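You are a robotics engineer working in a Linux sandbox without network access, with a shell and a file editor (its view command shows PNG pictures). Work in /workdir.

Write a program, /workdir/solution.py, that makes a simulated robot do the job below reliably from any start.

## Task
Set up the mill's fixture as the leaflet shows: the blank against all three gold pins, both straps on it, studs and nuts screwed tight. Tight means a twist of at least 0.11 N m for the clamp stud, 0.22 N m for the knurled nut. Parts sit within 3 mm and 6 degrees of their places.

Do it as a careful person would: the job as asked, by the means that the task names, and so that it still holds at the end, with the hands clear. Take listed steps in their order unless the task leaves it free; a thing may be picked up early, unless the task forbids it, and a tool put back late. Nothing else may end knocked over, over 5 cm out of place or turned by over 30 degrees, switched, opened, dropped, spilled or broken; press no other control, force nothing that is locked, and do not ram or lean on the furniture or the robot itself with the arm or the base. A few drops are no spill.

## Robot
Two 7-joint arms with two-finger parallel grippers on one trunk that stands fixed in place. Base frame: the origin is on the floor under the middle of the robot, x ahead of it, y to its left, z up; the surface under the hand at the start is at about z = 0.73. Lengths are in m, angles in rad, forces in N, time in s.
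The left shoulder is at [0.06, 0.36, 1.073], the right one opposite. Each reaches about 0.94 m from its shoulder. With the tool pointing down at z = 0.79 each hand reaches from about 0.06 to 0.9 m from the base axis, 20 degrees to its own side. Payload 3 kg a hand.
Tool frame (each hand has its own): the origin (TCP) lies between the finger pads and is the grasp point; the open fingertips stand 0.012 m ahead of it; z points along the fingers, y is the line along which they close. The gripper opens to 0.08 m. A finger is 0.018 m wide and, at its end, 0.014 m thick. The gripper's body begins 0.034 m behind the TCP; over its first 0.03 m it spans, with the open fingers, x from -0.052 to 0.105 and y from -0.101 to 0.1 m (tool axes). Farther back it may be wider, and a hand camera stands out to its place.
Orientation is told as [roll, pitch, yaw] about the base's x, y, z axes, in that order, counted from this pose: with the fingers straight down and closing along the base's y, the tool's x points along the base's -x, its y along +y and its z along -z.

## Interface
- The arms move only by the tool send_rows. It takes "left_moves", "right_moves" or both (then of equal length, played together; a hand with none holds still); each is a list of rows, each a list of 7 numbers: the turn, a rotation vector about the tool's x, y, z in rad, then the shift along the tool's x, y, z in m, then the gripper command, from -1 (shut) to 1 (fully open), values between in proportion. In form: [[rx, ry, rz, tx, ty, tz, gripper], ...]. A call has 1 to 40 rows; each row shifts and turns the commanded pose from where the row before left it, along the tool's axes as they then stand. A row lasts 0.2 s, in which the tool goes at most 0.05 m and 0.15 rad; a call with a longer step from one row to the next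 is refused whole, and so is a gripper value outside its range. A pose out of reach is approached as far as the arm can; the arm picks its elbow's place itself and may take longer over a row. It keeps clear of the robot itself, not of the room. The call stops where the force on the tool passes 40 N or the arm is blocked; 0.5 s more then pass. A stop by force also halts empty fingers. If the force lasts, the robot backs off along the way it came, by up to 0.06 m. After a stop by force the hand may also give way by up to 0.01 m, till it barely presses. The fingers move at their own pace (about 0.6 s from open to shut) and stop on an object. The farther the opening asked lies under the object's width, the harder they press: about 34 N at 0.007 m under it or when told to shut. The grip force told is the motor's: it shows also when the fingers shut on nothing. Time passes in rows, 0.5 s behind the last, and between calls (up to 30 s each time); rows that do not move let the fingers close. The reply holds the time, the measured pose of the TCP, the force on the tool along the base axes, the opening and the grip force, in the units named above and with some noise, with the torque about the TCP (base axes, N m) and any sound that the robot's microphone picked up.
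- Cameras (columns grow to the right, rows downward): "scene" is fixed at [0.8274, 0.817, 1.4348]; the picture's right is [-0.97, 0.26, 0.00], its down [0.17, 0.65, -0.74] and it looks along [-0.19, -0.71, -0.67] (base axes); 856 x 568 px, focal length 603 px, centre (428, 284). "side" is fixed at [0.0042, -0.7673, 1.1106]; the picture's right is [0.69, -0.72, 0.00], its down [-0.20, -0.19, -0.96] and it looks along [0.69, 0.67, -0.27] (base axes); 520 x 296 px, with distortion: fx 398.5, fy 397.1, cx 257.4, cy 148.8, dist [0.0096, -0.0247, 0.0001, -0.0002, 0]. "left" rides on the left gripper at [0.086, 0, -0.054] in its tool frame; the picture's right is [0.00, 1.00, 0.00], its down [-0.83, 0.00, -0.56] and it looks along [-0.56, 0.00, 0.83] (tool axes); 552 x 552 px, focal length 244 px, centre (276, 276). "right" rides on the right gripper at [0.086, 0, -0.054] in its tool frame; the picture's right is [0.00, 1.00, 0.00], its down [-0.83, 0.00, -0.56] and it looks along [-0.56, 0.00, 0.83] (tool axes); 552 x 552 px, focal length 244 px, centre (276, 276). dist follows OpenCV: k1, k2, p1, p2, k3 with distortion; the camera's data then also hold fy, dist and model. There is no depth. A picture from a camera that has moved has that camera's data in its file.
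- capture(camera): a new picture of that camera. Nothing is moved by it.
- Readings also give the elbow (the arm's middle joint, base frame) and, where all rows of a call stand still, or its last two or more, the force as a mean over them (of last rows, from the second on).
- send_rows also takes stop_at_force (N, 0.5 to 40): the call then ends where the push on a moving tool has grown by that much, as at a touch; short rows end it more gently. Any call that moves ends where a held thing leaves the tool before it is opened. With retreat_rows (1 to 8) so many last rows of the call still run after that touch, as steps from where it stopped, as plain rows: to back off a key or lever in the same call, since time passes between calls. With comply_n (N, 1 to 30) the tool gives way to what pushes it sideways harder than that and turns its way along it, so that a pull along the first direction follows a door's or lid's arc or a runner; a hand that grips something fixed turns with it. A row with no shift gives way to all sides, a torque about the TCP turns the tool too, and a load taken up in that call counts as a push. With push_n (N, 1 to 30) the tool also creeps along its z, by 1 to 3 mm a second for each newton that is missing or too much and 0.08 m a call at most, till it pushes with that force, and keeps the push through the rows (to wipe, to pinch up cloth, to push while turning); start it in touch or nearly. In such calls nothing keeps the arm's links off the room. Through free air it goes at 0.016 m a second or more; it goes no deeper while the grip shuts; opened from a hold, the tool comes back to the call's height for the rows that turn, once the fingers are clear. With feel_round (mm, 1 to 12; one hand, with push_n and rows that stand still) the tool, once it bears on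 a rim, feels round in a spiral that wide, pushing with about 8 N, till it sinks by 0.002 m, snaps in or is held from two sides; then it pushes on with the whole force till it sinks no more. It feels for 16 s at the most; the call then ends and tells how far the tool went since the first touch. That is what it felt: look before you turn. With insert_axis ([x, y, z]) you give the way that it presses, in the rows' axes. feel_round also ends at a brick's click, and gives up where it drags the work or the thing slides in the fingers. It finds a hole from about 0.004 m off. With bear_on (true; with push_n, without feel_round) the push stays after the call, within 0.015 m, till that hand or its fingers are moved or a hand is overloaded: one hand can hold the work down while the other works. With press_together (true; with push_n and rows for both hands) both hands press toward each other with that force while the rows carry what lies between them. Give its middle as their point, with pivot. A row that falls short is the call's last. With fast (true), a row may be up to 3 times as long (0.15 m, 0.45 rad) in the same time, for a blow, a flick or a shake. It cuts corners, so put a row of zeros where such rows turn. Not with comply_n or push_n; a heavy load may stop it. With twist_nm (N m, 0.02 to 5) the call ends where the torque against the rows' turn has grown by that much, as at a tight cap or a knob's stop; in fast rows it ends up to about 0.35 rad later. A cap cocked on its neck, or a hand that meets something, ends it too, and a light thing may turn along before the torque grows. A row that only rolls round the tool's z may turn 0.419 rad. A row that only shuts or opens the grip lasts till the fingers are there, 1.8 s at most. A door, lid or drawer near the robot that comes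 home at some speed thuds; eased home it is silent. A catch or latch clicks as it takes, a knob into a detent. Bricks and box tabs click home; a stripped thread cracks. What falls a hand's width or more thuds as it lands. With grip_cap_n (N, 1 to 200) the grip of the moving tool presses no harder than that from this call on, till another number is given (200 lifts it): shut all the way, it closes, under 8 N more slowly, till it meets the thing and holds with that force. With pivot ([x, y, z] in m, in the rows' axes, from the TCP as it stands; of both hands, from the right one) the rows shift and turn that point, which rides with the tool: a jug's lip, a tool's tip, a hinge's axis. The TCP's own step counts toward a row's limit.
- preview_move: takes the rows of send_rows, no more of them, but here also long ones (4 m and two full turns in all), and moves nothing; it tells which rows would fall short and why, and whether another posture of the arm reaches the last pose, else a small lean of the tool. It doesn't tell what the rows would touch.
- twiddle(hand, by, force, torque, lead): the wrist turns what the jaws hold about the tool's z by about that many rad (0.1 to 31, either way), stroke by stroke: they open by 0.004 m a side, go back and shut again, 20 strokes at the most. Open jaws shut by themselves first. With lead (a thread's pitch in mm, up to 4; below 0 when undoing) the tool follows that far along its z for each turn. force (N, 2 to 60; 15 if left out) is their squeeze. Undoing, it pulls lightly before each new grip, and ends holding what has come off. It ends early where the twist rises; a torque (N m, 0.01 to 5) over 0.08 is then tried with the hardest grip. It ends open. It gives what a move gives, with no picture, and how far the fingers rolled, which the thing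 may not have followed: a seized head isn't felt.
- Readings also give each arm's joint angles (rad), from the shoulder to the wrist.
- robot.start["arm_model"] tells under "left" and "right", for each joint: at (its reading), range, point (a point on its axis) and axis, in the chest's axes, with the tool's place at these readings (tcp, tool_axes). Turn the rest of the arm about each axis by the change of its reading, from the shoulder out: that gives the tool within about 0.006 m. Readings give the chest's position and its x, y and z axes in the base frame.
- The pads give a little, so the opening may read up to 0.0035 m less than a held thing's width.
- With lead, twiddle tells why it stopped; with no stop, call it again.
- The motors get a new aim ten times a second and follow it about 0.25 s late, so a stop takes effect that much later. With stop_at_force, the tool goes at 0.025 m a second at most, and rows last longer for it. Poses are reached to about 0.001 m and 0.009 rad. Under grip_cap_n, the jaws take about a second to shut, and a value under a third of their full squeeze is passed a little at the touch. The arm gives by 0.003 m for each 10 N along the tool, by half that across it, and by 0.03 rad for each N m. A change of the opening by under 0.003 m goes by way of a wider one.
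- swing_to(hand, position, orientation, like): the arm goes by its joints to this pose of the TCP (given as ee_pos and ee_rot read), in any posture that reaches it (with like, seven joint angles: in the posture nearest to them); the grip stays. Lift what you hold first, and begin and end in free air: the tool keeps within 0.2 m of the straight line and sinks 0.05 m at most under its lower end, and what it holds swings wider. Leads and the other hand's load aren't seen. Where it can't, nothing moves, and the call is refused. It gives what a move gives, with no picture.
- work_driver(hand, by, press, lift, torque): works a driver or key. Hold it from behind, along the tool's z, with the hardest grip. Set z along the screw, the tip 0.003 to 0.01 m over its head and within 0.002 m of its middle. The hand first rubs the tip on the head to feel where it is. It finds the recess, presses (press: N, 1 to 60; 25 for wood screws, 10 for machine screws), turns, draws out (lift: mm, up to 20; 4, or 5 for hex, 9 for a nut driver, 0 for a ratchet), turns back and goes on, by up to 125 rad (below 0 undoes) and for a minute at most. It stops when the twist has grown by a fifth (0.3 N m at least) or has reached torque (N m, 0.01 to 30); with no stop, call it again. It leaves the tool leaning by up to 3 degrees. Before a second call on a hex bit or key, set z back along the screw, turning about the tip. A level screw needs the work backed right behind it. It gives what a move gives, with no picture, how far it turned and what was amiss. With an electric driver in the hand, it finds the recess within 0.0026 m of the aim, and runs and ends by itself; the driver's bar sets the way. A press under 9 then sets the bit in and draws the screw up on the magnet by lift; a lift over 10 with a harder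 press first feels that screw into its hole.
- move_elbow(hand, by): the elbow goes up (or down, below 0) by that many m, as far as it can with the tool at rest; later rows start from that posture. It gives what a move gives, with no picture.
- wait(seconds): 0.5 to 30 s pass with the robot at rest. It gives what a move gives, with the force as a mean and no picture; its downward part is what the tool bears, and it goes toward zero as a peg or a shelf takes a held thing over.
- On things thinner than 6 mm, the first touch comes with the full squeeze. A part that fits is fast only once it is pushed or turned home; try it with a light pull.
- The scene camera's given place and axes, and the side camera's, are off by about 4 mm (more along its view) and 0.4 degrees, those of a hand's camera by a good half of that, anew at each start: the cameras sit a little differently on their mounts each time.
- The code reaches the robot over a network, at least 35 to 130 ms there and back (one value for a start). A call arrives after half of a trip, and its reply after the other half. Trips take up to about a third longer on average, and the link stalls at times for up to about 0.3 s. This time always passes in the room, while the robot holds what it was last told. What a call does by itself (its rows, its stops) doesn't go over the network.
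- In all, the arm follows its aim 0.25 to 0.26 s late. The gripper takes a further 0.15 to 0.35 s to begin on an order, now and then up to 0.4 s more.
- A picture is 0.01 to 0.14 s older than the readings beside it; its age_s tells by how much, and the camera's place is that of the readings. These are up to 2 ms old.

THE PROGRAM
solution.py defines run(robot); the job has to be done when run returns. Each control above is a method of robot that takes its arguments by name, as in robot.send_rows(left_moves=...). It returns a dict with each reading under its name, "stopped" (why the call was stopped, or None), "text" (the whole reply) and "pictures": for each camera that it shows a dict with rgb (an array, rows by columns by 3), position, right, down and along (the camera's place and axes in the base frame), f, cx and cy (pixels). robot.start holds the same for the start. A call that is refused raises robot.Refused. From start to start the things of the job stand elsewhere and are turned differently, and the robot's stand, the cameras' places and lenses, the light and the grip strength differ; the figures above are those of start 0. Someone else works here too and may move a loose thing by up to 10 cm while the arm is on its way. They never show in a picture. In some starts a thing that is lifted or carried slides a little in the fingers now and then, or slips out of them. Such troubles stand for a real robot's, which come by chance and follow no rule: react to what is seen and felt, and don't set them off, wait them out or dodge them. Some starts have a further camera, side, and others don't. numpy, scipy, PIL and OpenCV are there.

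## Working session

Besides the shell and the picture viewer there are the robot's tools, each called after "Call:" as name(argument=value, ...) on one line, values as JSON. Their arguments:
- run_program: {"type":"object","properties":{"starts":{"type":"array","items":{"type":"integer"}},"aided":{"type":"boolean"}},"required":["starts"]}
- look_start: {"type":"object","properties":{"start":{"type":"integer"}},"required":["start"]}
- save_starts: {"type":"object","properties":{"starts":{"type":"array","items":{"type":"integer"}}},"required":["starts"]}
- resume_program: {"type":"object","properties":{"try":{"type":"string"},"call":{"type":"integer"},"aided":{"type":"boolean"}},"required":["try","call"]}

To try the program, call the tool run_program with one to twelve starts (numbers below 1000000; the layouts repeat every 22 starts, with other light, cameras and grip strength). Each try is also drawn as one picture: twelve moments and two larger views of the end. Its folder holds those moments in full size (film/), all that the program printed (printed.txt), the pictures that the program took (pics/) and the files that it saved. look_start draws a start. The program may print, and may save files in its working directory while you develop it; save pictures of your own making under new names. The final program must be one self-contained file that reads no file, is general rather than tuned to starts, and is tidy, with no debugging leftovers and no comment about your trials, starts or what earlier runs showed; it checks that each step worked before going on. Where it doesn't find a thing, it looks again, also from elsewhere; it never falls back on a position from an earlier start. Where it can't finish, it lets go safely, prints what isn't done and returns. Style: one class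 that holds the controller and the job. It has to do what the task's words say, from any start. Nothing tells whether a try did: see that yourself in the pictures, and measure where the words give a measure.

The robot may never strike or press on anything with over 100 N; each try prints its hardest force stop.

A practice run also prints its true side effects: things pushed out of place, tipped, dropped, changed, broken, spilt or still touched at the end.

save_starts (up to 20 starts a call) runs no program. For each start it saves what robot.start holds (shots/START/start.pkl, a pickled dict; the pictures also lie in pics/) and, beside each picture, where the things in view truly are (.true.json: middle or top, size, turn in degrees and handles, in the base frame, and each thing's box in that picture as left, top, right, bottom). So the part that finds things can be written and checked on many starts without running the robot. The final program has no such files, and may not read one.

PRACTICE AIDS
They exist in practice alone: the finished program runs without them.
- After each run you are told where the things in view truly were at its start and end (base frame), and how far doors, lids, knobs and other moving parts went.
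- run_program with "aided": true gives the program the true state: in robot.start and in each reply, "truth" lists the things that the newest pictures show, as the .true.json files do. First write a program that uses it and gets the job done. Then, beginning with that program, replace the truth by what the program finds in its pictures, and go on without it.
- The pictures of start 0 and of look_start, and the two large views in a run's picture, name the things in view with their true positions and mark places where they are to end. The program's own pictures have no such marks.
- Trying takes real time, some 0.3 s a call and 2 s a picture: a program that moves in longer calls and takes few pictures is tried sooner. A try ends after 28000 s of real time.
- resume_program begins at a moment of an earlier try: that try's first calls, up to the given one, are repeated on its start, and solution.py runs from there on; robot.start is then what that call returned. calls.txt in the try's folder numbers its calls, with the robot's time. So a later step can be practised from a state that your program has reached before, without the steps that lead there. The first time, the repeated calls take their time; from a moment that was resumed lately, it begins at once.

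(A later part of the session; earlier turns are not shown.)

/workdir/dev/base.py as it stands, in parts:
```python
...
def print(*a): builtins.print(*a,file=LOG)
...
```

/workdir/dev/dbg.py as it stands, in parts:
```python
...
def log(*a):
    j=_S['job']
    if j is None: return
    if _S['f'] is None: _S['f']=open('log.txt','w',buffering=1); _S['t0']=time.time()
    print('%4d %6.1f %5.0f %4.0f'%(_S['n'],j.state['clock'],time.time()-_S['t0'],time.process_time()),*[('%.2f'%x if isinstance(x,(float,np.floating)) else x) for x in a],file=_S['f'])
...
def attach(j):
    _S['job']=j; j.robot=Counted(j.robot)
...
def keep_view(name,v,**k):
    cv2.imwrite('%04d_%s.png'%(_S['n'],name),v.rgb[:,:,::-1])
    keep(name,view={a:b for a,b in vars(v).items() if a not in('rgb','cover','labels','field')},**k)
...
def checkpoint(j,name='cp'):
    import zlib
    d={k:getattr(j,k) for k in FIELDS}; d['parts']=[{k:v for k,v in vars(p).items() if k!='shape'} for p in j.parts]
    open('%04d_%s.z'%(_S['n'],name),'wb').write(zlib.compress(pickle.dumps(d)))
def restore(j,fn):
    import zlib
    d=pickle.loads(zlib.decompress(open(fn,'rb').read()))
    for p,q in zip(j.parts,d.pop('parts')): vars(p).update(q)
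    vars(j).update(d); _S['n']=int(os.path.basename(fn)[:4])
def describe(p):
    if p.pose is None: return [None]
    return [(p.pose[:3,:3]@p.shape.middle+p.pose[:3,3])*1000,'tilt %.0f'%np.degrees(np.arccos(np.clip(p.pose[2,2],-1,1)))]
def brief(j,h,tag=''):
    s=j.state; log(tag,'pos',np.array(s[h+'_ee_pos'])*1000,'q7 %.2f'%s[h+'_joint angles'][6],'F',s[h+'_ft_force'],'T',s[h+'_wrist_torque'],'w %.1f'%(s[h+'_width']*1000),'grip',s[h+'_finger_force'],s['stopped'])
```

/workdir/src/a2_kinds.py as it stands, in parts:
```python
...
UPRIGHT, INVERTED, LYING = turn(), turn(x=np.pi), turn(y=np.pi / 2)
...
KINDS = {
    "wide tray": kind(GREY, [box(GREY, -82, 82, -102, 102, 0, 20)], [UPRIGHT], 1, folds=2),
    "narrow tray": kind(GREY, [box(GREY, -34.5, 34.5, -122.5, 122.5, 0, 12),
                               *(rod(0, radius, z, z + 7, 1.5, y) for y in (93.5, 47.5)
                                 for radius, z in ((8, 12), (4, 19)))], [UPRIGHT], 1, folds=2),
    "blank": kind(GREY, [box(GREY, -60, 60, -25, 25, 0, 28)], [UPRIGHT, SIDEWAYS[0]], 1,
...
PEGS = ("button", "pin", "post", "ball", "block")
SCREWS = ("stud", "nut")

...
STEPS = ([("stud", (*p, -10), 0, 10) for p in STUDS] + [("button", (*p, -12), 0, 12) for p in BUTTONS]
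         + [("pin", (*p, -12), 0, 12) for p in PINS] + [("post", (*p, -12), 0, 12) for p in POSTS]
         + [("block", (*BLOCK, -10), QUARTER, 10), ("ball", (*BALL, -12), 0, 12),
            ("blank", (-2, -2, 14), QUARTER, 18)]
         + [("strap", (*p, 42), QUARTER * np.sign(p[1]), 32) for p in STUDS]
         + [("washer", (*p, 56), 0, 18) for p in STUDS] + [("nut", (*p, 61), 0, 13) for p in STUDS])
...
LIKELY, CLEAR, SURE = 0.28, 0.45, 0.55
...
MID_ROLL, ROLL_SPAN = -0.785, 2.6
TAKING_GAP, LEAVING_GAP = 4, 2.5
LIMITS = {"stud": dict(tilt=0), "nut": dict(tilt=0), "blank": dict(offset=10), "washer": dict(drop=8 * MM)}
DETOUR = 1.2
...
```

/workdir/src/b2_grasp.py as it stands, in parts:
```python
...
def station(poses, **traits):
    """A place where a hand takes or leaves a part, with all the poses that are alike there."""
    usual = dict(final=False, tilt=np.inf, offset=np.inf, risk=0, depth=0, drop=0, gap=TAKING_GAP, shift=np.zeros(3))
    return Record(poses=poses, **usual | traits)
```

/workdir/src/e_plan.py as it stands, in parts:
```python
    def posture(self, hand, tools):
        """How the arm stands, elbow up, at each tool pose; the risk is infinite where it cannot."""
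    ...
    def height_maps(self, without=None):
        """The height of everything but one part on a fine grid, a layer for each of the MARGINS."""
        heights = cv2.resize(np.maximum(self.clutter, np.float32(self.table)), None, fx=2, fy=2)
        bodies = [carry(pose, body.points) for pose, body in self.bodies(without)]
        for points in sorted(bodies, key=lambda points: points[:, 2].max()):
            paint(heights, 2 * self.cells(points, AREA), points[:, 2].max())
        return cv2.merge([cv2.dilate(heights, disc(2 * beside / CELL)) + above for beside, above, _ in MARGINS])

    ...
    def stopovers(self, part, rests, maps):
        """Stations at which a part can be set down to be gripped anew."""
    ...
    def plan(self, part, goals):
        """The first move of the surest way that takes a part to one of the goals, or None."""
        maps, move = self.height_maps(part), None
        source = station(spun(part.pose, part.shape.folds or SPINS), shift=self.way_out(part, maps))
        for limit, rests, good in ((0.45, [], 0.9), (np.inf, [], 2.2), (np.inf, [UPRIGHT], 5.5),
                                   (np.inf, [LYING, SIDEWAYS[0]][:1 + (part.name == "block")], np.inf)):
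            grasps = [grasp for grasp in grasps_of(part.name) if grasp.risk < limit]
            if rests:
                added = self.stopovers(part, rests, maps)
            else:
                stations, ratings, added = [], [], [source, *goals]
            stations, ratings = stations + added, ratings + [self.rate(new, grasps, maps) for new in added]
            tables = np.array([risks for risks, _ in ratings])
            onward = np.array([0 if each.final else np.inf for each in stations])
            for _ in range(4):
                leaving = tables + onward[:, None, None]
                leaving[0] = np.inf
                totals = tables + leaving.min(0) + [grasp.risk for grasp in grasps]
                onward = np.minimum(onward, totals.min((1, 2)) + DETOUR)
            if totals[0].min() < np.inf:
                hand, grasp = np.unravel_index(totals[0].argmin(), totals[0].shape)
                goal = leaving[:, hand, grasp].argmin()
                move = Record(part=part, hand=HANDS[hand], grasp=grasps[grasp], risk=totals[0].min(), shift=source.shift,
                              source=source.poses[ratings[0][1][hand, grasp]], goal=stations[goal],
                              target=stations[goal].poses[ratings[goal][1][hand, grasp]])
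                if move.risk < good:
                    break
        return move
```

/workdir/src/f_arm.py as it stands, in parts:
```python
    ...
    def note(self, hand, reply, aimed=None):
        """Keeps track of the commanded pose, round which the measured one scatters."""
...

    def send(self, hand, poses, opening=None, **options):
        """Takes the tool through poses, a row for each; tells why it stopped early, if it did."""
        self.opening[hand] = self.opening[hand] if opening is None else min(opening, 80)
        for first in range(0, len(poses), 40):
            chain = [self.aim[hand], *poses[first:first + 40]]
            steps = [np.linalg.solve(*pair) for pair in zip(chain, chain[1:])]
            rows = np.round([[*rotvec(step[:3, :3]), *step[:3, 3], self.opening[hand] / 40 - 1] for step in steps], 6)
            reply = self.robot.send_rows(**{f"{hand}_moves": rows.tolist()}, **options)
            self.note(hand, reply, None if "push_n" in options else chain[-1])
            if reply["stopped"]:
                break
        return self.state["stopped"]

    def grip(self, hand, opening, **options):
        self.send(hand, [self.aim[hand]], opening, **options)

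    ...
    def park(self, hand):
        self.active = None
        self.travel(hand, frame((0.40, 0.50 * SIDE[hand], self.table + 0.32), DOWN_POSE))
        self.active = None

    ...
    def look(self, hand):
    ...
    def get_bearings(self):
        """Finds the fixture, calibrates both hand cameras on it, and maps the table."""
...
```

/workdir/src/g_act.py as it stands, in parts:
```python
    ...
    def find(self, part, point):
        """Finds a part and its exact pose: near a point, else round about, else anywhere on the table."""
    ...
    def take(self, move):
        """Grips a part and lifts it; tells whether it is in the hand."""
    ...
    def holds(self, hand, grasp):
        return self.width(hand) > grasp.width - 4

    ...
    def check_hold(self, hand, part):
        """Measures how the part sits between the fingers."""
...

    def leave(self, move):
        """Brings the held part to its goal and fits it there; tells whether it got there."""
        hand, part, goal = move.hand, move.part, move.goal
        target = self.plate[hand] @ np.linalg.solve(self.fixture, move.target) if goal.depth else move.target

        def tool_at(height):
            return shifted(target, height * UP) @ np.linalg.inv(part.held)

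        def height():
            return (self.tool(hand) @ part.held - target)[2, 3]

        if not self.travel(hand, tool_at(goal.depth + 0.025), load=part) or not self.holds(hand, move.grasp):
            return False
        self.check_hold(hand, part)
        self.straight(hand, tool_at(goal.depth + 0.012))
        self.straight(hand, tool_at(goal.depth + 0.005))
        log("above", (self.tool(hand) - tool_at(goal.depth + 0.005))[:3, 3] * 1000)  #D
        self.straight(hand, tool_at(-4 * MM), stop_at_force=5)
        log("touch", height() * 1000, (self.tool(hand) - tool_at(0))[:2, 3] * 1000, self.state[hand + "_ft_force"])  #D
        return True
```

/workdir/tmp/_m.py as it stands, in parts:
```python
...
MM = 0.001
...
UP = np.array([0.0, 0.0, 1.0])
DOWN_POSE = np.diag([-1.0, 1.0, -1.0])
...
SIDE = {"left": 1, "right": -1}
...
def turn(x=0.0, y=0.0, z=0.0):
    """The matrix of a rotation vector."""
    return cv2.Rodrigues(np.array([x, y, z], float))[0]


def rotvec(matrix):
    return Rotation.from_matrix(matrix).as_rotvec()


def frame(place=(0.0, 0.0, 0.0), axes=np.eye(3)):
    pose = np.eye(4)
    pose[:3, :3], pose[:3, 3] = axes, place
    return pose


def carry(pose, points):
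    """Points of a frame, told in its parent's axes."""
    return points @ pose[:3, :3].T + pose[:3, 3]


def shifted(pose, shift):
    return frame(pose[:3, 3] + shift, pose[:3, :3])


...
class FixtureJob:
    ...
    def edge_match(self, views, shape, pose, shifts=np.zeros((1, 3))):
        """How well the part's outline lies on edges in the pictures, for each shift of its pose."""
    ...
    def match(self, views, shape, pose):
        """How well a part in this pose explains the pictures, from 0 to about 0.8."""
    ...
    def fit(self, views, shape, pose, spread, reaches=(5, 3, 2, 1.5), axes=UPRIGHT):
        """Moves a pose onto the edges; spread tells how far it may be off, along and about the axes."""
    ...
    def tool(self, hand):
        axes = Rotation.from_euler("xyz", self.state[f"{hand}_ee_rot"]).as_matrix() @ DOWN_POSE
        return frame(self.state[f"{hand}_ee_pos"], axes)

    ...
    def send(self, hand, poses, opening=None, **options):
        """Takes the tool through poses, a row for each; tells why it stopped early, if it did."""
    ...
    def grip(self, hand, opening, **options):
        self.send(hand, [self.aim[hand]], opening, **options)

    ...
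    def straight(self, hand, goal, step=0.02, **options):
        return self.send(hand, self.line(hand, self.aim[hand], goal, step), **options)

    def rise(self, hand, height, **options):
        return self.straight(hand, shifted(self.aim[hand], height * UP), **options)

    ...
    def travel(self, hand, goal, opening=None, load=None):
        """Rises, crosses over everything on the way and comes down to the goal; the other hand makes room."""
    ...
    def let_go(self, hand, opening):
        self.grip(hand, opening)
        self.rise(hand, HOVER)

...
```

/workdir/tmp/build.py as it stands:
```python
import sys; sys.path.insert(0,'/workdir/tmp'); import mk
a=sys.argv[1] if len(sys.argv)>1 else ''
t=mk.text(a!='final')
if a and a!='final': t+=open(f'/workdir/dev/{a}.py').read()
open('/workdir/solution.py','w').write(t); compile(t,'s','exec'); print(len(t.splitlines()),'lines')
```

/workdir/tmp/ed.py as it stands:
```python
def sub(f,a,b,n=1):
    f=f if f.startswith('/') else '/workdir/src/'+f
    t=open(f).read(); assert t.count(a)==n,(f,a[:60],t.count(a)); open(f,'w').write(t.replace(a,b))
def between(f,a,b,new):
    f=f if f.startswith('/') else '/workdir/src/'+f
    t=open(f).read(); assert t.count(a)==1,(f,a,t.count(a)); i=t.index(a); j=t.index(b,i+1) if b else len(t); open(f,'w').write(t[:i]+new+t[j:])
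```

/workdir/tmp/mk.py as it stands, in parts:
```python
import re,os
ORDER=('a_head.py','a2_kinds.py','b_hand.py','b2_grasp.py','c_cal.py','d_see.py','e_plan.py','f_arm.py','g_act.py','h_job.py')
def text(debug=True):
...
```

```bash
cd /workdir; cat > dev/e4.py <<'E'

def run(robot):
    cv2.setNumThreads(1)
    j=FixtureJob(robot); attach(j); restore(j,'/workdir/runs/013_start9/0062_cp.z')
    h='left'; log([k for k in robot.start])
    T0=j.tool(h); z0=T0[2,3]
    def rolls(a,step=.41,lead=0):
        n=int(abs(a)/step)+1
        return [j.aim[h]@frame((0,0,lead*a*(k+1)/n/6.283),turn(z=a*(k+1)/n)) for k in range(n)]
    def allow(): return [v for k,v in j.state.items() if k.startswith('left joints')][0]
    def stud():
        t=[t for t in j.state.get('truth',{}).get('things',[]) if 'stud' in t['name']] if isinstance(j.state.get('truth'),dict) else [t for t in j.state.get('truth',[]) if 'stud' in t['name']]
        return [(x['centre'],x['yaw']) for x in t]
    j.send(h,rolls(3.0),push_n=5); brief(j,h,'stroke %.2f'%((j.tool(h)[2,3]-z0)*1000)); log(allow(),stud())
    total=3
    for k in range(10):
        j.grip(h,17)
        j.rise(h,.003); brief(j,h,'up')
        j.send(h,rolls(-5.8)); brief(j,h,'back'); log(allow(),stud())
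        j.straight(h,frame((*T0[:2,3],z0),j.aim[h][:3,:3]))
        j.grip(h,0,grip_cap_n=15); brief(j,h,'shut')
        try: j.send(h,rolls(5.8,lead=.0015),twist_nm=.08)
        except robot.Refused as e:
            log('refused',e); j.send(h,rolls(5.8),twist_nm=.08)
        total+=5.8
        brief(j,h,'stroke %.1f'%total); log(allow(),stud())
        if j.state['stopped']: break
    checkpoint(j)
    j.send(h,[j.aim[h]]*3); brief(j,h,'rest')
    j.let_go(h,20)
    for w in (0,30):
        P=carry(j.plate[h],np.array([-.04,-.01,0])); j.travel(h,frame(P+UP*.022,DOWN_POSE),w); j.straight(h,frame(P,DOWN_POSE),stop_at_force=4); brief(j,h,'touch %.1f'%((j.tool(h)[2,3]-P[2])*1000))
        j.send(h,[j.aim[h]]*3,push_n=5); brief(j,h,'push %.1f'%((j.tool(h)[2,3]-P[2])*1000))
E
python tmp/build.py e4
```

```text
1247 lines
```

Call:
resume_program(try="013_start9", call=62, aided=true)

```text
start 9: the program ran to its end; ended at 240 s after 58 calls; force stops 0; side effects: none; picture: runs/015_start9/film.png
truly, at the start (base frame, m): rest button middle [0.463, 0.316, 0.743], turned 40.0 degrees; locating pin middle [0.617, 0.469, 0.752], turned 140.0 degrees; rest button middle [0.447, 0.148, 0.743], turned 80.0 degrees; locating pin middle [0.58, 0.304, 0.76], turned -90.0 degrees; rest button middle [0.488, 0.368, 0.743], turned 109.0 degrees; locating pin middle [0.58, 0.256, 0.76], turned -90.0 degrees; datum ball middle [0.72, 0.042, 0.755], turned -162.0 degrees; setting block middle [0.743, -0.258, 0.746], turned 130.0 degrees; flat blank middle [0.53, -0.212, 0.744], turned 2.0 degrees; heel post middle [0.446, 0.401, 0.757], turned -16.0 degrees; toe strap middle [0.59, -0.313, 0.737], turned -23.0 degrees; thick washer middle [0.68,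 -0.243, 0.752], turned -90.0 degrees; heel post middle [0.844, 0.332, 0.757], turned 8.0 degrees; toe strap middle [0.501, -0.465, 0.737], turned -129.0 degrees; thick washer middle [0.68, -0.289, 0.752], turned -90.0 degrees; clamp stud middle [0.632, 0.352, 0.782], turned -90.0 degrees
truly, at the end (base frame, m): rest button middle [0.463, 0.316, 0.743], turned 40.0 degrees; locating pin middle [0.617, 0.469, 0.752], turned 140.0 degrees; rest button middle [0.447, 0.148, 0.743], turned 80.0 degrees; locating pin middle [0.58, 0.304, 0.76], turned -90.0 degrees; rest button middle [0.488, 0.368, 0.743], turned 109.0 degrees; locating pin middle [0.58, 0.256, 0.76], turned -90.0 degrees; datum ball middle [0.72, 0.042, 0.755], turned -162.0 degrees; setting block middle [0.743, -0.258, 0.746], turned 130.0 degrees; flat blank middle [0.53, -0.212, 0.744], turned 2.0 degrees; heel post middle [0.446, 0.401, 0.757], turned -16.0 degrees; toe strap middle [0.59, -0.313, 0.737], turned -23.0 degrees; thick washer middle [0.68, -0.243, 0.752], turned -90.0 degrees; heel post middle [0.844, 0.332, 0.757], turned 8.0 degrees; toe strap middle [0.501, -0.465, 0.737], turned -129.0 degrees; thick washer middle [0.68, -0.289, 0.752], turned -90.0 degrees; clamp stud middle [0.615, 0.073, 0.822], turned -105.0 degrees
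```

```bash
cd /workdir/runs/015_start9; cat log.txt | cut -c1-330; cat printed.txt
```

```text
  62  121.8     0    0 ['stopped', 'text', 'clock', 'left_ee_pos', 'left_ee_rot', 'left_ft_force', 'left_wrist_torque', 'left_width', 'left_finger_force', 'left_joint angles', 'left_elbow', 'right_ee_pos', 'right_ee_rot', 'right_ft_force', 'right_wrist_torque', 'right_width', 'right_finger_force', 'right_joint angles', 'right_el
  63  124.4     4    0 stroke -0.80 pos [615.5  71.9 856.3] q7 -3.32 F [1.5, -2.3, 2.6] T [-0.09, -0.13, -0.02] w 9.5 grip 40.80 None
  63  124.4     4    0 [0.524, -6.283] [([0.615, 0.073, 0.83], 66.0)]
  65  126.8     6    0 up pos [615.4  74.3 856. ] q7 -3.32 F [-0.7, -0.8, 0.0] T [0.0, -0.04, 0.0] w 17.1 grip 0.10 None
  66  130.4     8    0 back pos [615.5  73.1 856.7] q7 1.95 F [0.0, 0.0, 0.0] T [-0.01, 0.01, -0.02] w 17.1 grip 0.00 None
  66  130.4     8    0 [6.283, -0.524] [([0.615, 0.073, 0.83], 66.0)]
  68  133.2    11    0 shut pos [615.   73.9 858.1] q7 1.95 F [3.4, 0.1, 0.2] T [0.04, 0.0, -0.04] w 9.4 grip 16.50 None
  69  136.8    15    0 stroke 8.8 pos [614.7  73.7 857.1] q7 -3.32 F [0.5, 0.8, 3.5] T [-0.05, -0.03, 0.0] w 9.4 grip 16.40 None
  69  136.8    15    0 [0.524, -6.283] [([0.615, 0.073, 0.829], 96.0)]
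  71  138.7    18    0 up pos [614.3  73.9 859. ] q7 -3.32 F [-0.2, -0.4, 0.0] T [0.01, 0.03, -0.01] w 17.5 grip 0.10 None
  72  142.3    21    1 back pos [613.9  73.6 858.5] q7 1.96 F [-0.6, -0.2, 0.0] T [0.05, -0.03, -0.04] w 17.5 grip 0.10 None
  72  142.3    21    1 [6.283, -0.524] [([0.615, 0.073, 0.829], 96.0)]
  74  144.6    23    1 shut pos [614.8  73.8 856.6] q7 1.96 F [3.2, -1.4, 0.5] T [-0.01, 0.0, 0.0] w 9.4 grip 25.70 None
  75  148.2    29    1 stroke 14.6 pos [614.8  73.4 855.3] q7 -3.31 F [4.2, -3.3, 0.4] T [0.02, 0.0, 0.02] w 9.3 grip 25.30 None
  75  148.2    29    1 [0.524, -6.283] [([0.615, 0.073, 0.828], 129.0)]
  77  150.4    33    1 up pos [613.6  73.9 858.5] q7 -3.31 F [0.5, 1.4, -1.3] T [-0.02, 0.02, 0.05] w 17.3 grip 0.00 None
  78  154.0    36    1 back pos [614.7  74.  858.5] q7 1.97 F [0.6, 0.4, -0.2] T [0.0, 0.04, 0.01] w 17.3 grip 0.10 None
  78  154.0    36    1 [6.283, -0.524] [([0.615, 0.073, 0.828], 129.0)]
  80  156.3    39    1 shut pos [615.   75.5 857.6] q7 1.96 F [3.4, 0.5, -0.3] T [-0.03, -0.03, 0.01] w 9.7 grip 25.50 None
  81  159.9    46    1 stroke 20.4 pos [614.1  74.8 856.1] q7 -3.31 F [0.4, 0.9, 0.2] T [-0.03, 0.0, -0.01] w 9.6 grip 26.00 None
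  81  159.9    46    1 [0.524, -6.283] [([0.615, 0.073, 0.826], 153.0)]
  83  161.8    49    1 up pos [613.9  74.7 858.5] q7 -3.31 F [-0.6, -0.2, 0.4] T [-0.01, -0.03, -0.01] w 17.3 grip 0.20 None
  84  165.5    52    1 back pos [614.3  74.5 858.2] q7 1.97 F [0.1, -0.8, -0.1] T [0.03, 0.0, 0.01] w 17.3 grip 0.10 None
  84  165.5    52    1 [6.283, -0.524] [([0.615, 0.073, 0.826], 153.0)]
  86  168.3    57    1 shut pos [615.1  74.9 857.1] q7 1.96 F [3.2, -0.9, 0.8] T [0.01, -0.04, 0.01] w 9.6 grip 16.60 None
  87  171.9    64    1 stroke 26.2 pos [614.8  73.4 856.2] q7 -3.32 F [3.7, -1.8, 1.3] T [0.01, 0.06, 0.06] w 9.5 grip 15.60 None
  87  171.9    64    1 [0.524, -6.283] [([0.615, 0.073, 0.825], -163.0)]
  89  174.3    67    1 up pos [614.3  74.5 859.2] q7 -3.31 F [0.1, 0.0, 0.4] T [-0.01, 0.0, 0.02] w 17.4 grip 0.10 None
  90  177.9    71    1 back pos [614.1  75.4 858.7] q7 1.97 F [0.4, 1.0, -0.2] T [-0.02, 0.04, 0.01] w 17.4 grip 0.00 None
  90  177.9    71    1 [6.283, -0.524] [([0.615, 0.073, 0.825], -163.0)]
  92  180.8    74    1 shut pos [614.8  74.8 856.3] q7 1.96 F [3.1, -2.1, -0.3] T [0.02, -0.01, 0.03] w 9.3 grip 16.00 None
  93  184.4    82    1 stroke 32.0 pos [614.2  74.6 855.3] q7 -3.31 F [1.0, -0.9, 0.1] T [-0.04, 0.02, 0.01] w 9.3 grip 16.60 None
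  93  184.4    82    1 [0.524, -6.283] [([0.615, 0.073, 0.824], -138.0)]
  95  186.3    86    1 up pos [614.4  75.2 858.1] q7 -3.31 F [-0.5, 0.0, 0.8] T [-0.04, 0.04, -0.03] w 17.4 grip 0.10 None
  96  189.9    89    1 back pos [613.7  74.9 859. ] q7 1.97 F [0.6, 0.2, -0.4] T [-0.03, 0.02, -0.05] w 17.4 grip 0.10 None
  96  189.9    89    1 [6.283, -0.524] [([0.615, 0.073, 0.824], -138.0)]
  98  192.7    92    1 shut pos [615.   74.6 857.7] q7 1.96 F [2.6, -1.3, 1.8] T [-0.05, -0.09, 0.04] w 9.6 grip 16.00 None
  99  196.2   103    1 stroke 37.8 pos [614.1  75.1 856.5] q7 -3.31 F [0.8, 0.3, 3.0] T [0.04, 0.03, 0.04] w 9.5 grip 16.30 None
  99  196.2   103    1 [0.524, -6.283] [([0.615, 0.073, 0.822], -98.0)]
 101  198.9   107    1 up pos [614.4  75.5 858.8] q7 -3.31 F [0.2, -0.3, -0.5] T [-0.01, 0.0, 0.0] w 17.4 grip 0.10 None
 102  202.5   112    1 back pos [614.5  75.3 858. ] q7 1.97 F [0.4, -0.3, -0.1] T [-0.03, 0.01, 0.04] w 17.4 grip 0.10 None
 102  202.5   112    1 [6.283, -0.524] [([0.615, 0.073, 0.822], -98.0)]
 104  205.4   117    1 shut pos [614.8  74.1 857. ] q7 1.96 F [4.3, -2.1, 0.9] T [0.02, -0.02, -0.01] w 9.5 grip 16.10 None
 105  211.4   128    1 stroke 43.6 pos [614.   74.9 855.5] q7 -3.31 F [-1.1, 0.8, 0.8] T [-0.03, 0.14, -0.06] w 9.6 grip 16.70 None
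 105  211.4   128    1 [0.524, -6.283] [([0.615, 0.073, 0.822], -105.0)]
 107  215.2   133    1 up pos [614.4  74.  857.6] q7 -3.31 F [-0.3, -0.6, 0.5] T [0.04, 0.02, 0.02] w 18.5 grip 0.00 None
 108  218.7   137    1 back pos [615.2  74.7 857.1] q7 1.96 F [0.4, 0.3, 0.0] T [-0.02, 0.0, 0.01] w 17.3 grip 0.10 None
 108  218.7   137    1 [6.283, -0.524] [([0.615, 0.073, 0.822], -105.0)]
 110  221.7   141    1 shut pos [615.   74.6 856.3] q7 1.96 F [0.3, -1.0, 0.1] T [-0.01, -0.02, 0.03] w 9.4 grip 16.20 None
 111  221.7   147    1    .. send_rows {'twist_nm': 0.08} | stopped in row 7 (left hand): the torque grew by the amount asked; the commanded pose is now the measured one
 111  224.9   147    1 stroke 49.4 pos [614.1  74.1 856.7] q7 -0.33 F [0.1, 0.0, 0.2] T [0.04, 0.01, 0.02] w 9.5 grip 16.60 stopped in row 7 (left hand): the torque grew by the amount asked; the commanded pose is now the measured one
 111  224.9   147    1 [3.665, -3.142] [([0.615, 0.073, 0.822], -105.0)]
 112  226.0   150    1 rest pos [614.1  74.  856.7] q7 -0.33 F [-1.3, 0.2, -1.1] T [0.02, 0.05, 0.08] w 9.5 grip 16.00 None
 115  233.1   157    1   travel left [574.39 -30.02 811.7 ] level 0.827 13 err [-0.09 -0.68  0.1 ] [ 0.2 -0.  -0.2] [ 0.55  0.66  0.1   1.83 -0.11  0.66  0.72]
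 116  233.1   158    1    .. send_rows {'stop_at_force': 4} | stopped in row 2 (left hand): the force on the tool changed by as much as was asked; the commanded pose now lies on the row's line, as far along as the tool got
 116  234.4   158    1 touch 12.6 pos [574.2 -30.4 802.3] q7 0.72 F [-0.3, 0.9, 0.6] T [-0.03, 0.01, 0.02] w 0.1 grip 0.90 stopped in row 2 (left hand): the force on the tool changed by as much as was asked; the commanded pose now lies on the row's line, as far along as the tool got
 117  235.6   160    1 push 12.6 pos [574.2 -30.4 802.3] q7 0.72 F [-2.4, 1.4, 6.7] T [-0.01, 0.0, -0.03] w 0.1 grip 0.70 None
 118  237.4   162    1   travel left [574.39 -30.02 811.7 ] level 0.827 6 err [-0.09 -1.08 -2.  ] [ 0.   0.  -0.3] [ 0.55  0.67  0.1   1.82 -0.11  0.66  0.72]
 119  237.4   164    1    .. send_rows {'stop_at_force': 4} | stopped in row 2 (left hand): the force on the tool changed by as much as was asked; the commanded pose now lies on the row's line, as far along as the tool got
 119  238.6   164    1 touch 12.6 pos [573.9 -30.7 802.3] q7 0.72 F [0.3, 0.2, 0.4] T [0.01, -0.03, 0.0] w 30.0 grip 0.10 stopped in row 2 (left hand): the force on the tool changed by as much as was asked; the commanded pose now lies on the row's line, as far along as the tool got
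 120  239.8   166    1 push 12.6 pos [573.9 -30.9 802.3] q7 0.72 F [-1.2, 2.5, 6.6] T [-0.01, 0.04, -0.02] w 30.2 grip 0.10 None
```

```bash
cd /workdir/src; python - <<'E'
import sys; sys.path.insert(0,'/workdir/tmp')
from ed import *
between('f_arm.py','    def send(','    def grip(','''    def send(self, hand, poses, openings=None, **options):
        """Takes the tool through poses, a row for each; tells why it stopped early, if it did."""
        openings = np.broadcast_to(self.opening[hand] if openings is None else openings, len(poses)).clip(0, 80)
        for first in range(0, len(poses), 40):
            chain = [self.aim[hand], *poses[first:first + 40]]
            steps = [np.linalg.solve(*pair) for pair in zip(chain, chain[1:])]
            rows = [[*rotvec(step[:3, :3]), *step[:3, 3], opening / 40 - 1]
                    for step, opening in zip(steps, openings[first:])]
            reply = self.robot.send_rows(**{f"{hand}_moves": np.round(rows, 6).tolist()}, **options)
            self.note(hand, reply, None if "push_n" in options else chain[-1])
            if reply["stopped"]:
                break
        self.opening[hand] = float(openings[-1])
        return self.state["stopped"]

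''')
between('g_act.py','    def leave(',None,'''    def leave(self, move):
        """Brings the held part to its goal and lets go of it there; tells whether it got there."""
        hand, part, goal = move.hand, move.part, move.goal
        target = self.plate[hand] @ np.linalg.solve(self.fixture, move.target)
        screwed = goal.final and part.name in SCREWS
        if screwed:
            target = self.wound_back(hand, target @ np.linalg.inv(part.held), target) @ part.held

        def tool_at(height):
            return shifted(target, height * UP) @ np.linalg.inv(part.held)

        def short():
            return (self.tool(hand) @ part.held - target)[2, 3]

        for attempt in range(3):
            if not self.travel(hand, tool_at(goal.depth + 0.025), load=part) or not self.holds(hand, move.grasp):
                return False
            self.check_hold(hand, part)
            self.straight(hand, tool_at(goal.depth + 0.013))
            self.straight(hand, tool_at(goal.depth + 0.006))
            log("above", (self.tool(hand) - tool_at(goal.depth + 0.006))[:3, 3] * 1000)  #D
            self.straight(hand, tool_at(-6 * MM), stop_at_force=goal.push)
            log("touch", short() * 1000, (self.tool(hand) - tool_at(0))[:2, 3] * 1000, self.state[hand + "_ft_force"])  #D
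            allowed = goal.drop + (goal.depth + 4 * MM if screwed else 3 * MM)
            if goal.depth and self.holds(hand, move.grasp) and (short() > allowed or screwed and attempt):
                self.send(hand, [self.aim[hand]] * 2, push_n=max(goal.push, 8), feel_round=3,
                          insert_axis=(-self.aim[hand][2, :3]).tolist())
                log("felt", short() * 1000, (self.tool(hand) - tool_at(0))[:2, 3] * 1000, self.state[hand + "_ft_force"])  #D
            if not self.holds(hand, move.grasp):
                return False
            if short() < allowed and (not screwed or self.start_thread(hand, target)):
                break
            self.rise(hand, goal.depth + 0.02 - short())
        else:
            return False
        if screwed:
            self.screw_home(hand, move, target)
        elif goal.final and part.name == "blank":
            self.bed_blank(hand, move.grasp)
        part.pose = move.target
        self.let_go(hand, move.grasp.width + 2 * goal.gap)
        return True

    def wound_back(self, hand, tool, axis):
        """A tool pose turned back about an upright axis, as far as the wrist goes."""
        angle = ROLL_SPAN + SIDE[hand] * (MID_ROLL - self.posture(hand, tool[None]).roll[0])
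        pivot = frame(axis[:3, 3])
        return pivot @ frame(axes=turn(z=angle)) @ np.linalg.inv(pivot) @ tool

    def start_thread(self, hand, axis):
        """Turns a stud or nut under a light push; tells whether it then stands a light pull."""
        pivot = frame(axis[:3, 3])
        poses = [pivot @ frame(axes=turn(z=-angle)) @ np.linalg.inv(pivot) @ self.aim[hand]
                 for angle in np.linspace(0, 2 * ROLL_SPAN, 39)[1:]]
        self.send(hand, poses, push_n=6, twist_nm=0.15)
        brief(self, hand, "started")  #D
        caught = bool(self.rise(hand, 7 * MM, stop_at_force=8)) and self.width(hand) > 5
        brief(self, hand, "pulled")  #D
        return caught

    def screw_home(self, hand, move, target):
        """Runs a started stud or nut down with a grip that slips at the seat, then tightens it."""
        thread, width = SCREWS[move.part.name], move.grasp.width
        height, strokes = move.goal.depth - LEAD * ROLL_SPAN / np.pi, np.linspace(0, 1, 15)[1:]
        while height > -LEAD / 2:
            start = shifted(target, (max(height, 0) + MM) * UP) @ frame(move.grasp.pose[:3, 3], DOWN_POSE)
            start = self.wound_back(hand, start, target) @ frame(axes=turn(z=ROLL_SPAN - STROKE / 2))
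            self.grip(hand, width + 8)
            turned = (rotvec(start[:3, :3].T @ self.aim[hand][:3, :3])[2] + 0.1) % (2 * np.pi) - 0.1
            self.straight(hand, start @ frame(axes=turn(z=turned)))
            back = [self.aim[hand] @ frame(axes=turn(z=-turned * share)) for share in np.linspace(0, 1, 16)[1:]]
            self.send(hand, back + back[-1:], [width + 8] * len(back) + [0], grip_cap_n=thread.clutch)
            brief(self, hand, "shut")  #D
            if not self.holds(hand, move.grasp):
                break
            onward = [self.aim[hand] @ frame(UP * LEAD * angle / (2 * np.pi), turn(z=angle)) for angle in STROKE * strokes]
            stopped = self.send(hand, onward, twist_nm=0.09)
            brief(self, hand, "stroke %.1f" % (height * 1000))  #D
            height -= LEAD * STROKE / (2 * np.pi)
            if stopped and height < 2 * LEAD:
                break
        self.grip(hand, 0, grip_cap_n=200)
        reply = self.robot.twiddle(hand=hand, by=12, force=30, torque=thread.torque, lead=LEAD / MM)
        self.note(hand, reply)
        log("twiddle", reply["text"].split("\\n")[-1], {k: v for k, v in reply.items() if not k.startswith(("left", "right", "chest", "text", "pictures", "truth"))})  #D

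    def bed_blank(self, hand, grasp):
        """Slides the blank to the end pin, then lets a finger push it square against the side pins."""
        ahead, left = self.plate[hand][:3, :2].T
        for way in (left, ahead):
            self.straight(hand, shifted(self.aim[hand], 8 * MM * way), stop_at_force=9)
            brief(self, hand, "slid")  #D
        self.grip(hand, grasp.width + 8)
        self.straight(hand, shifted(self.aim[hand], 10 * MM * ahead), stop_at_force=9)
        brief(self, hand, "pushed")  #D
        self.straight(hand, shifted(self.aim[hand], -4 * MM * ahead))

    def check_place(self, hand, part):
        """Tells whether the part is seen where it was left."""
        view = self.look(hand)
        pose = self.plate[hand] @ np.linalg.solve(self.fixture, part.pose)
        seen = self.fit([view], part.shape, pose, (0.001, 0.001, 0.003, 1e-4, 1e-4, 0.03 if part.shape.folds else 1e-4), (6, 3, 2, 1.5))
        score = self.match([view], part.shape, seen)
        keep_view("placed_" + part.name, view, name_=part.name, prior=pose, pose=seen)  #D
        log("placed", part.name, "score", score, "edges", self.edge_match([view], part.shape, seen)[0], "off", (seen - pose)[:3, 3] * 1000, np.degrees(rotvec(seen[:3, :3] @ pose[:3, :3].T)[2]))  #D
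        return True
''')
sub('a2_kinds.py','SCREWS = ("stud", "nut")','SCREWS = {"stud": Record(clutch=16, torque=0.16), "nut": Record(clutch=10, torque=0.32)}\nLEAD, STROKE = 1.5 * MM, 5.7')
sub('a2_kinds.py','LIMITS = {"stud": dict(tilt=0), "nut": dict(tilt=0), "blank": dict(offset=10), "washer": dict(drop=8 * MM)}',
 'LIMITS = {"stud": dict(tilt=0), "nut": dict(tilt=0), "blank": dict(offset=10), "washer": dict(drop=8 * MM),\n          **{name: dict(push=14) for name in PEGS}}')
sub('b2_grasp.py','risk=0, depth=0,','risk=0, depth=0, push=4,')
sub('e_plan.py','[0 if each.final else np.inf for each in stations]','[0 if 0 < index <= len(goals) else np.inf for index in range(len(stations))]')
E
cat > h_job.py <<'E'

    # The job

    def carry_out(self, move):
        """Takes a part to the move's goal, and finds it again if that goes wrong."""
        hand, part = move.hand, move.part
        log("MOVE", part.name, hand, "final" if move.goal.final else "relay", "risk", move.risk, "grasp", move.grasp.risk, move.grasp.width, move.grasp.pose[:3, 3] * 1000, "tilts", np.degrees(np.arccos([-(pose @ move.grasp.pose)[2, 2] for pose in (move.source, move.target)])), "from", move.source[:3, 3] * 1000, "to", move.target[:3, 3] * 1000, "shift", move.shift * 1000)  #D
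        if not self.take(move):
            self.find(part, carry(part.pose, part.shape.middle))
        elif self.leave(move):
            part.inspected = False
            if not move.goal.final:
                part.score = 1
            elif self.check_place(hand, part):
                part.goal = move.goal
            else:
                self.find(part, carry(part.pose, part.shape.middle))
        else:
            if self.holds(hand, move.grasp):
                back = station([move.source], depth=0.015, drop=0.015)
                self.leave(Record(**vars(move) | dict(goal=back, target=shifted(move.source, move.shift))))
            below = self.tool(hand)[:3, 3] * [1, 1, 0] + (self.table + 0.03) * UP
            self.let_go(hand, move.grasp.width + 2 * TAKING_GAP)
            self.find(part, below)

    def make_room(self, part):
        """A move that takes a loose neighbour out of the way, or None."""
        others = [other for other in self.parts if other is not part and other.shape.faces
                  and other.goal is None and other.pose is not None]
        for other in sorted(others, key=lambda other: np.linalg.norm((other.pose - part.pose)[:3, 3]))[:3]:
            spots = [spot for spot in self.stopovers(other, [UPRIGHT], self.height_maps(other))
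                     if np.linalg.norm((spot.poses[0] - part.pose)[:3, 3]) > 0.14]
            if np.linalg.norm((other.pose - part.pose)[:3, 3]) < 0.12 and spots and (move := self.plan(other, spots)):
                return move
        return None

    def install(self, name, goals):
        """Brings all parts of one sort to their places, the hardest to handle first."""
        for _ in range(10 * len(goals)):
            checkpoint(self)  #D
            loose = [part for part in self.parts if part.name == name and part.goal is None]
            if not loose:
                return
            for part in loose:
                if part.pose is None:
                    self.find(part, None)
                elif not part.inspected and (part.score < CLEAR or part.pose[2, 2] < 0.999):
                    self.find(part, carry(part.pose, part.shape.middle))
            free = [goal for goal in goals if all(part.goal is not goal for part in self.parts)]
            moves = [move for part in loose if (move := self.plan(part, free))]
            if moves:
                self.carry_out(max(moves, key=lambda move: move.risk))
            elif not loose[0].inspected:
                self.find(loose[0], carry(loose[0].pose, loose[0].shape.middle))
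            elif move := self.make_room(loose[0]):
                self.carry_out(move)
            else:
                raise RuntimeError(f"no grip takes a {name} to its place")
        raise RuntimeError(f"a {name} does not go into its place")

    def work(self):
        try:
            if not resumed(self, KINDS):  #D
                self.get_bearings()  #D
                for p in self.parts: log(p.name, *describe(p), p.score)  #D
            if self.fixture is None:  #D
              pass  #D
            self.get_bearings() if self.fixture is None else None
            for name, steps in itertools.groupby(STEPS, lambda step: step[0]):
                self.install(name, [self.goal(*step) for step in steps])
        except (RuntimeError, self.robot.Refused) as trouble:
            log("TROUBLE", trouble)  #D
            left = [part.name for part in self.parts if part.shape.faces and part.goal is None]
            print(f"Not finished: {trouble}. Still to be fitted: {', '.join(left)}.")
        if self.active:
            self.park(self.active)


def run(robot):
    cv2.setNumThreads(1)
    job = FixtureJob(robot)
    attach(job)  #D
    job.work()
E
python - <<'E'
import sys; sys.path.insert(0,'/workdir/tmp')
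from ed import *
between('h_job.py','            if not resumed(','            for name, steps in','''            resumed(self)  #D
            self.get_bearings()
            for p in self.parts: log(p.name, *describe(p), p.score)  #D
''')
sub('h_job.py','''            free = [goal for goal in goals if all(part.goal is not goal for part in self.parts)]''','''            free = [goal for goal in goals if not any(
                part.goal and np.array_equal(part.goal.poses, goal.poses) for part in self.parts)]''')
E
cat >> ../dev/dbg.py <<'E'
def resumed(j):
    if j.state['clock']>1:
        restore(j,open('/workdir/dev/resume.txt').read().strip()); j.get_bearings=lambda:None
E
python ../tmp/build.py
```

```text
1385 lines
```

Call:
run_program(starts=[9,18,1])

```text
start 9: the program ran to its end; ended at 1031 s after 450 calls; force stops 0; side effects: none; picture: runs/016_start9/film.png
truly, at the start (base frame, m): rest button middle [0.463, 0.316, 0.743], turned 40.0 degrees; locating pin middle [0.617, 0.469, 0.752], turned 140.0 degrees; rest button middle [0.447, 0.148, 0.743], turned 80.0 degrees; locating pin middle [0.58, 0.304, 0.76], turned -90.0 degrees; rest button middle [0.488, 0.368, 0.743], turned 109.0 degrees; locating pin middle [0.58, 0.256, 0.76], turned -90.0 degrees; datum ball middle [0.72, 0.042, 0.755], turned -162.0 degrees; setting block middle [0.743, -0.258, 0.746], turned 130.0 degrees; flat blank middle [0.53, -0.212, 0.744], turned 2.0 degrees; heel post middle [0.446, 0.401, 0.757], turned -16.0 degrees; toe strap middle [0.59, -0.313, 0.737], turned -23.0 degrees; thick washer middle [0.68, -0.243, 0.752], turned -90.0 degrees; heel post middle [0.844, 0.332, 0.757], turned 8.0 degrees; toe strap middle [0.501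, -0.465, 0.737], turned -129.0 degrees; thick washer middle [0.68, -0.289, 0.752], turned -90.0 degrees; clamp stud middle [0.632, 0.352, 0.782], turned -90.0 degrees
truly, at the end (base frame, m): rest button middle [0.601, 0.028, 0.791], turned -102.0 degrees; locating pin middle [0.631, 0.049, 0.8], turned 93.0 degrees; rest button middle [0.615, -0.068, 0.791], turned 30.0 degrees; locating pin middle [0.649, -0.05, 0.8], turned -166.0 degrees; rest button middle [0.629, 0.028, 0.791], turned 21.0 degrees; locating pin middle [0.649, 0.01, 0.8], turned -56.0 degrees; datum ball middle [0.563, 0.055, 0.803], turned -119.0 degrees; setting block middle [0.563, -0.092, 0.796], turned -90.0 degrees; flat blank middle [0.617, -0.023, 0.818], turned -90.0 degrees; heel post middle [0.615, -0.147, 0.805], turned -112.0 degrees; toe strap middle [0.615, 0.073, 0.839], turned 90.0 degrees; thick washer middle [0.615, -0.113, 0.848], turned -105.0 degrees; heel post middle [0.615, 0.107, 0.805], turned -68.0 degrees; toe strap middle [0.616, -0.113, 0.839], turned -95.0 degrees; thick washer middle [0.615, 0.073, 0.848], turned -72.0 degrees; clamp stud middle [0.615, 0.073, 0.822], turned 42.0 degrees

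start 18: the program ran to its end; ended at 505 s after 230 calls; force stops 0; side effects: none; picture: runs/016_start18/film.png
truly, at the start (base frame, m): rest button middle [0.687, 0.278, 0.743], turned 69.0 degrees; locating pin middle [0.58, 0.452, 0.76], turned -90.0 degrees; rest button middle [0.441, 0.309, 0.743], turned 163.0 degrees; locating pin middle [0.58, 0.404, 0.76], turned -90.0 degrees; rest button middle [0.466, 0.383, 0.743], turned 134.0 degrees; locating pin middle [0.509, 0.26, 0.752], turned 9.0 degrees; datum ball middle [0.784, 0.32, 0.755], turned 69.0 degrees; setting block middle [0.616, -0.199, 0.746], turned 48.0 degrees; flat blank middle [0.48, -0.045, 0.744], turned -34.0 degrees; heel post middle [0.431, 0.514, 0.757], turned -46.0 degrees; toe strap middle [0.489, -0.165, 0.737], turned -21.0 degrees; thick washer middle [0.68, -0.143, 0.752], turned -90.0 degrees; heel post middle [0.762, 0.116, 0.757], turned 41.0 degrees; toe strap middle [0.571, -0.37, 0.737], turned -87.0 degrees; thick washer middle [0.68, -0.189, 0.752], turned -90.0 degrees; clamp stud middle [0.632, 0.452, 0.782], turned -90.0 degrees
truly, at the end (base frame, m): rest button middle [0.629, 0.128, 0.791], turned 19.0 degrees; locating pin middle [0.586, -0.129, 0.752], turned -157.0 degrees; rest button middle [0.601, 0.128, 0.791], turned 91.0 degrees; locating pin middle [0.458, -0.255, 0.752], turned -142.0 degrees; rest button middle [0.48, 0.401, 0.739], turned 32.0 degrees; locating pin middle [0.509, 0.26, 0.752], turned 9.0 degrees; datum ball middle [0.784, 0.32, 0.755], turned 69.0 degrees; setting block middle [0.616, -0.199, 0.746], turned 48.0 degrees; flat blank middle [0.48, -0.045, 0.744], turned -34.0 degrees; heel post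 middle [0.448, 0.106, 0.757], turned -99.0 degrees; toe strap middle [0.489, -0.165, 0.737], turned -21.0 degrees; thick washer middle [0.68, -0.143, 0.752], turned -90.0 degrees; heel post middle [0.762, 0.116, 0.757], turned 41.0 degrees; toe strap middle [0.571, -0.37, 0.737], turned -87.0 degrees; thick washer middle [0.68, -0.189, 0.752], turned -90.0 degrees; clamp stud middle [0.615, 0.173, 0.822], turned 47.0 degrees
Not finished: no grip takes a button to its place. Still to be fitted: blank, strap, strap, block, nut, nut, post, post, pin, pin, pin, button, ball, washer, washer.

start 1: the program ran to its end; ended at 1128 s after 503 calls; force stops 0; side effects: none; picture: runs/016_start1/film.png
truly, at the start (base frame, m): rest button middle [0.615, 0.315, 0.743], turned -68.0 degrees; locating pin middle [0.58, 0.252, 0.76], turned -90.0 degrees; rest button middle [0.439, -0.115, 0.743], turned -96.0 degrees; locating pin middle [0.58, 0.204, 0.76], turned -90.0 degrees; rest button middle [0.678, 0.171, 0.743], turned -81.0 degrees; locating pin middle [0.461, 0.035, 0.752], turned 16.0 degrees; datum ball middle [0.58, 0.376, 0.755], turned -9.0 degrees; setting block middle [0.59, -0.542, 0.746], turned -169.0 degrees; flat blank middle [0.498, -0.305, 0.744], turned 117.0 degrees; heel post middle [0.443, 0.183, 0.757], turned 110.0 degrees; toe strap middle [0.547, -0.419, 0.737], turned 180.0 degrees; thick washer middle [0.68, -0.343, 0.752], turned -90.0 degrees; heel post middle [0.658, 0.044, 0.757], turned 145.0 degrees; toe strap middle [0.473, -0.518, 0.737], turned 55.0 degrees; thick washer middle [0.68, -0.389, 0.752], turned -90.0 degrees; clamp stud middle [0.632, 0.252, 0.782], turned -90.0 degrees
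truly, at the end (base frame, m): rest button middle [0.629, -0.072, 0.791], turned -82.0 degrees; locating pin middle [0.649, -0.15, 0.8], turned -164.0 degrees; rest button middle [0.601, -0.072, 0.791], turned -99.0 degrees; locating pin middle [0.631, -0.051, 0.8], turned -101.0 degrees; rest button middle [0.615, -0.168, 0.791], turned -130.0 degrees; locating pin middle [0.649, -0.09, 0.8], turned 11.0 degrees; datum ball middle [0.563, -0.045, 0.803], turned -89.0 degrees; setting block middle [0.563, -0.192, 0.796], turned -90.0 degrees; flat blank middle [0.61, -0.122, 0.818], turned 84.0 degrees; heel post middle [0.615, -0.247, 0.805], turned 70.0 degrees; toe strap middle [0.615, -0.214, 0.839], turned -91.0 degrees; thick washer middle [0.615, -0.213, 0.848], turned -101.0 degrees; heel post middle [0.615, 0.007, 0.805], turned 132.0 degrees; toe strap middle [0.616, -0.028, 0.839], turned 90.0 degrees; thick washer middle [0.615, -0.027, 0.848], turned -69.0 degrees; clamp stud middle [0.615, -0.213, 0.822], turned 34.0 degrees
```

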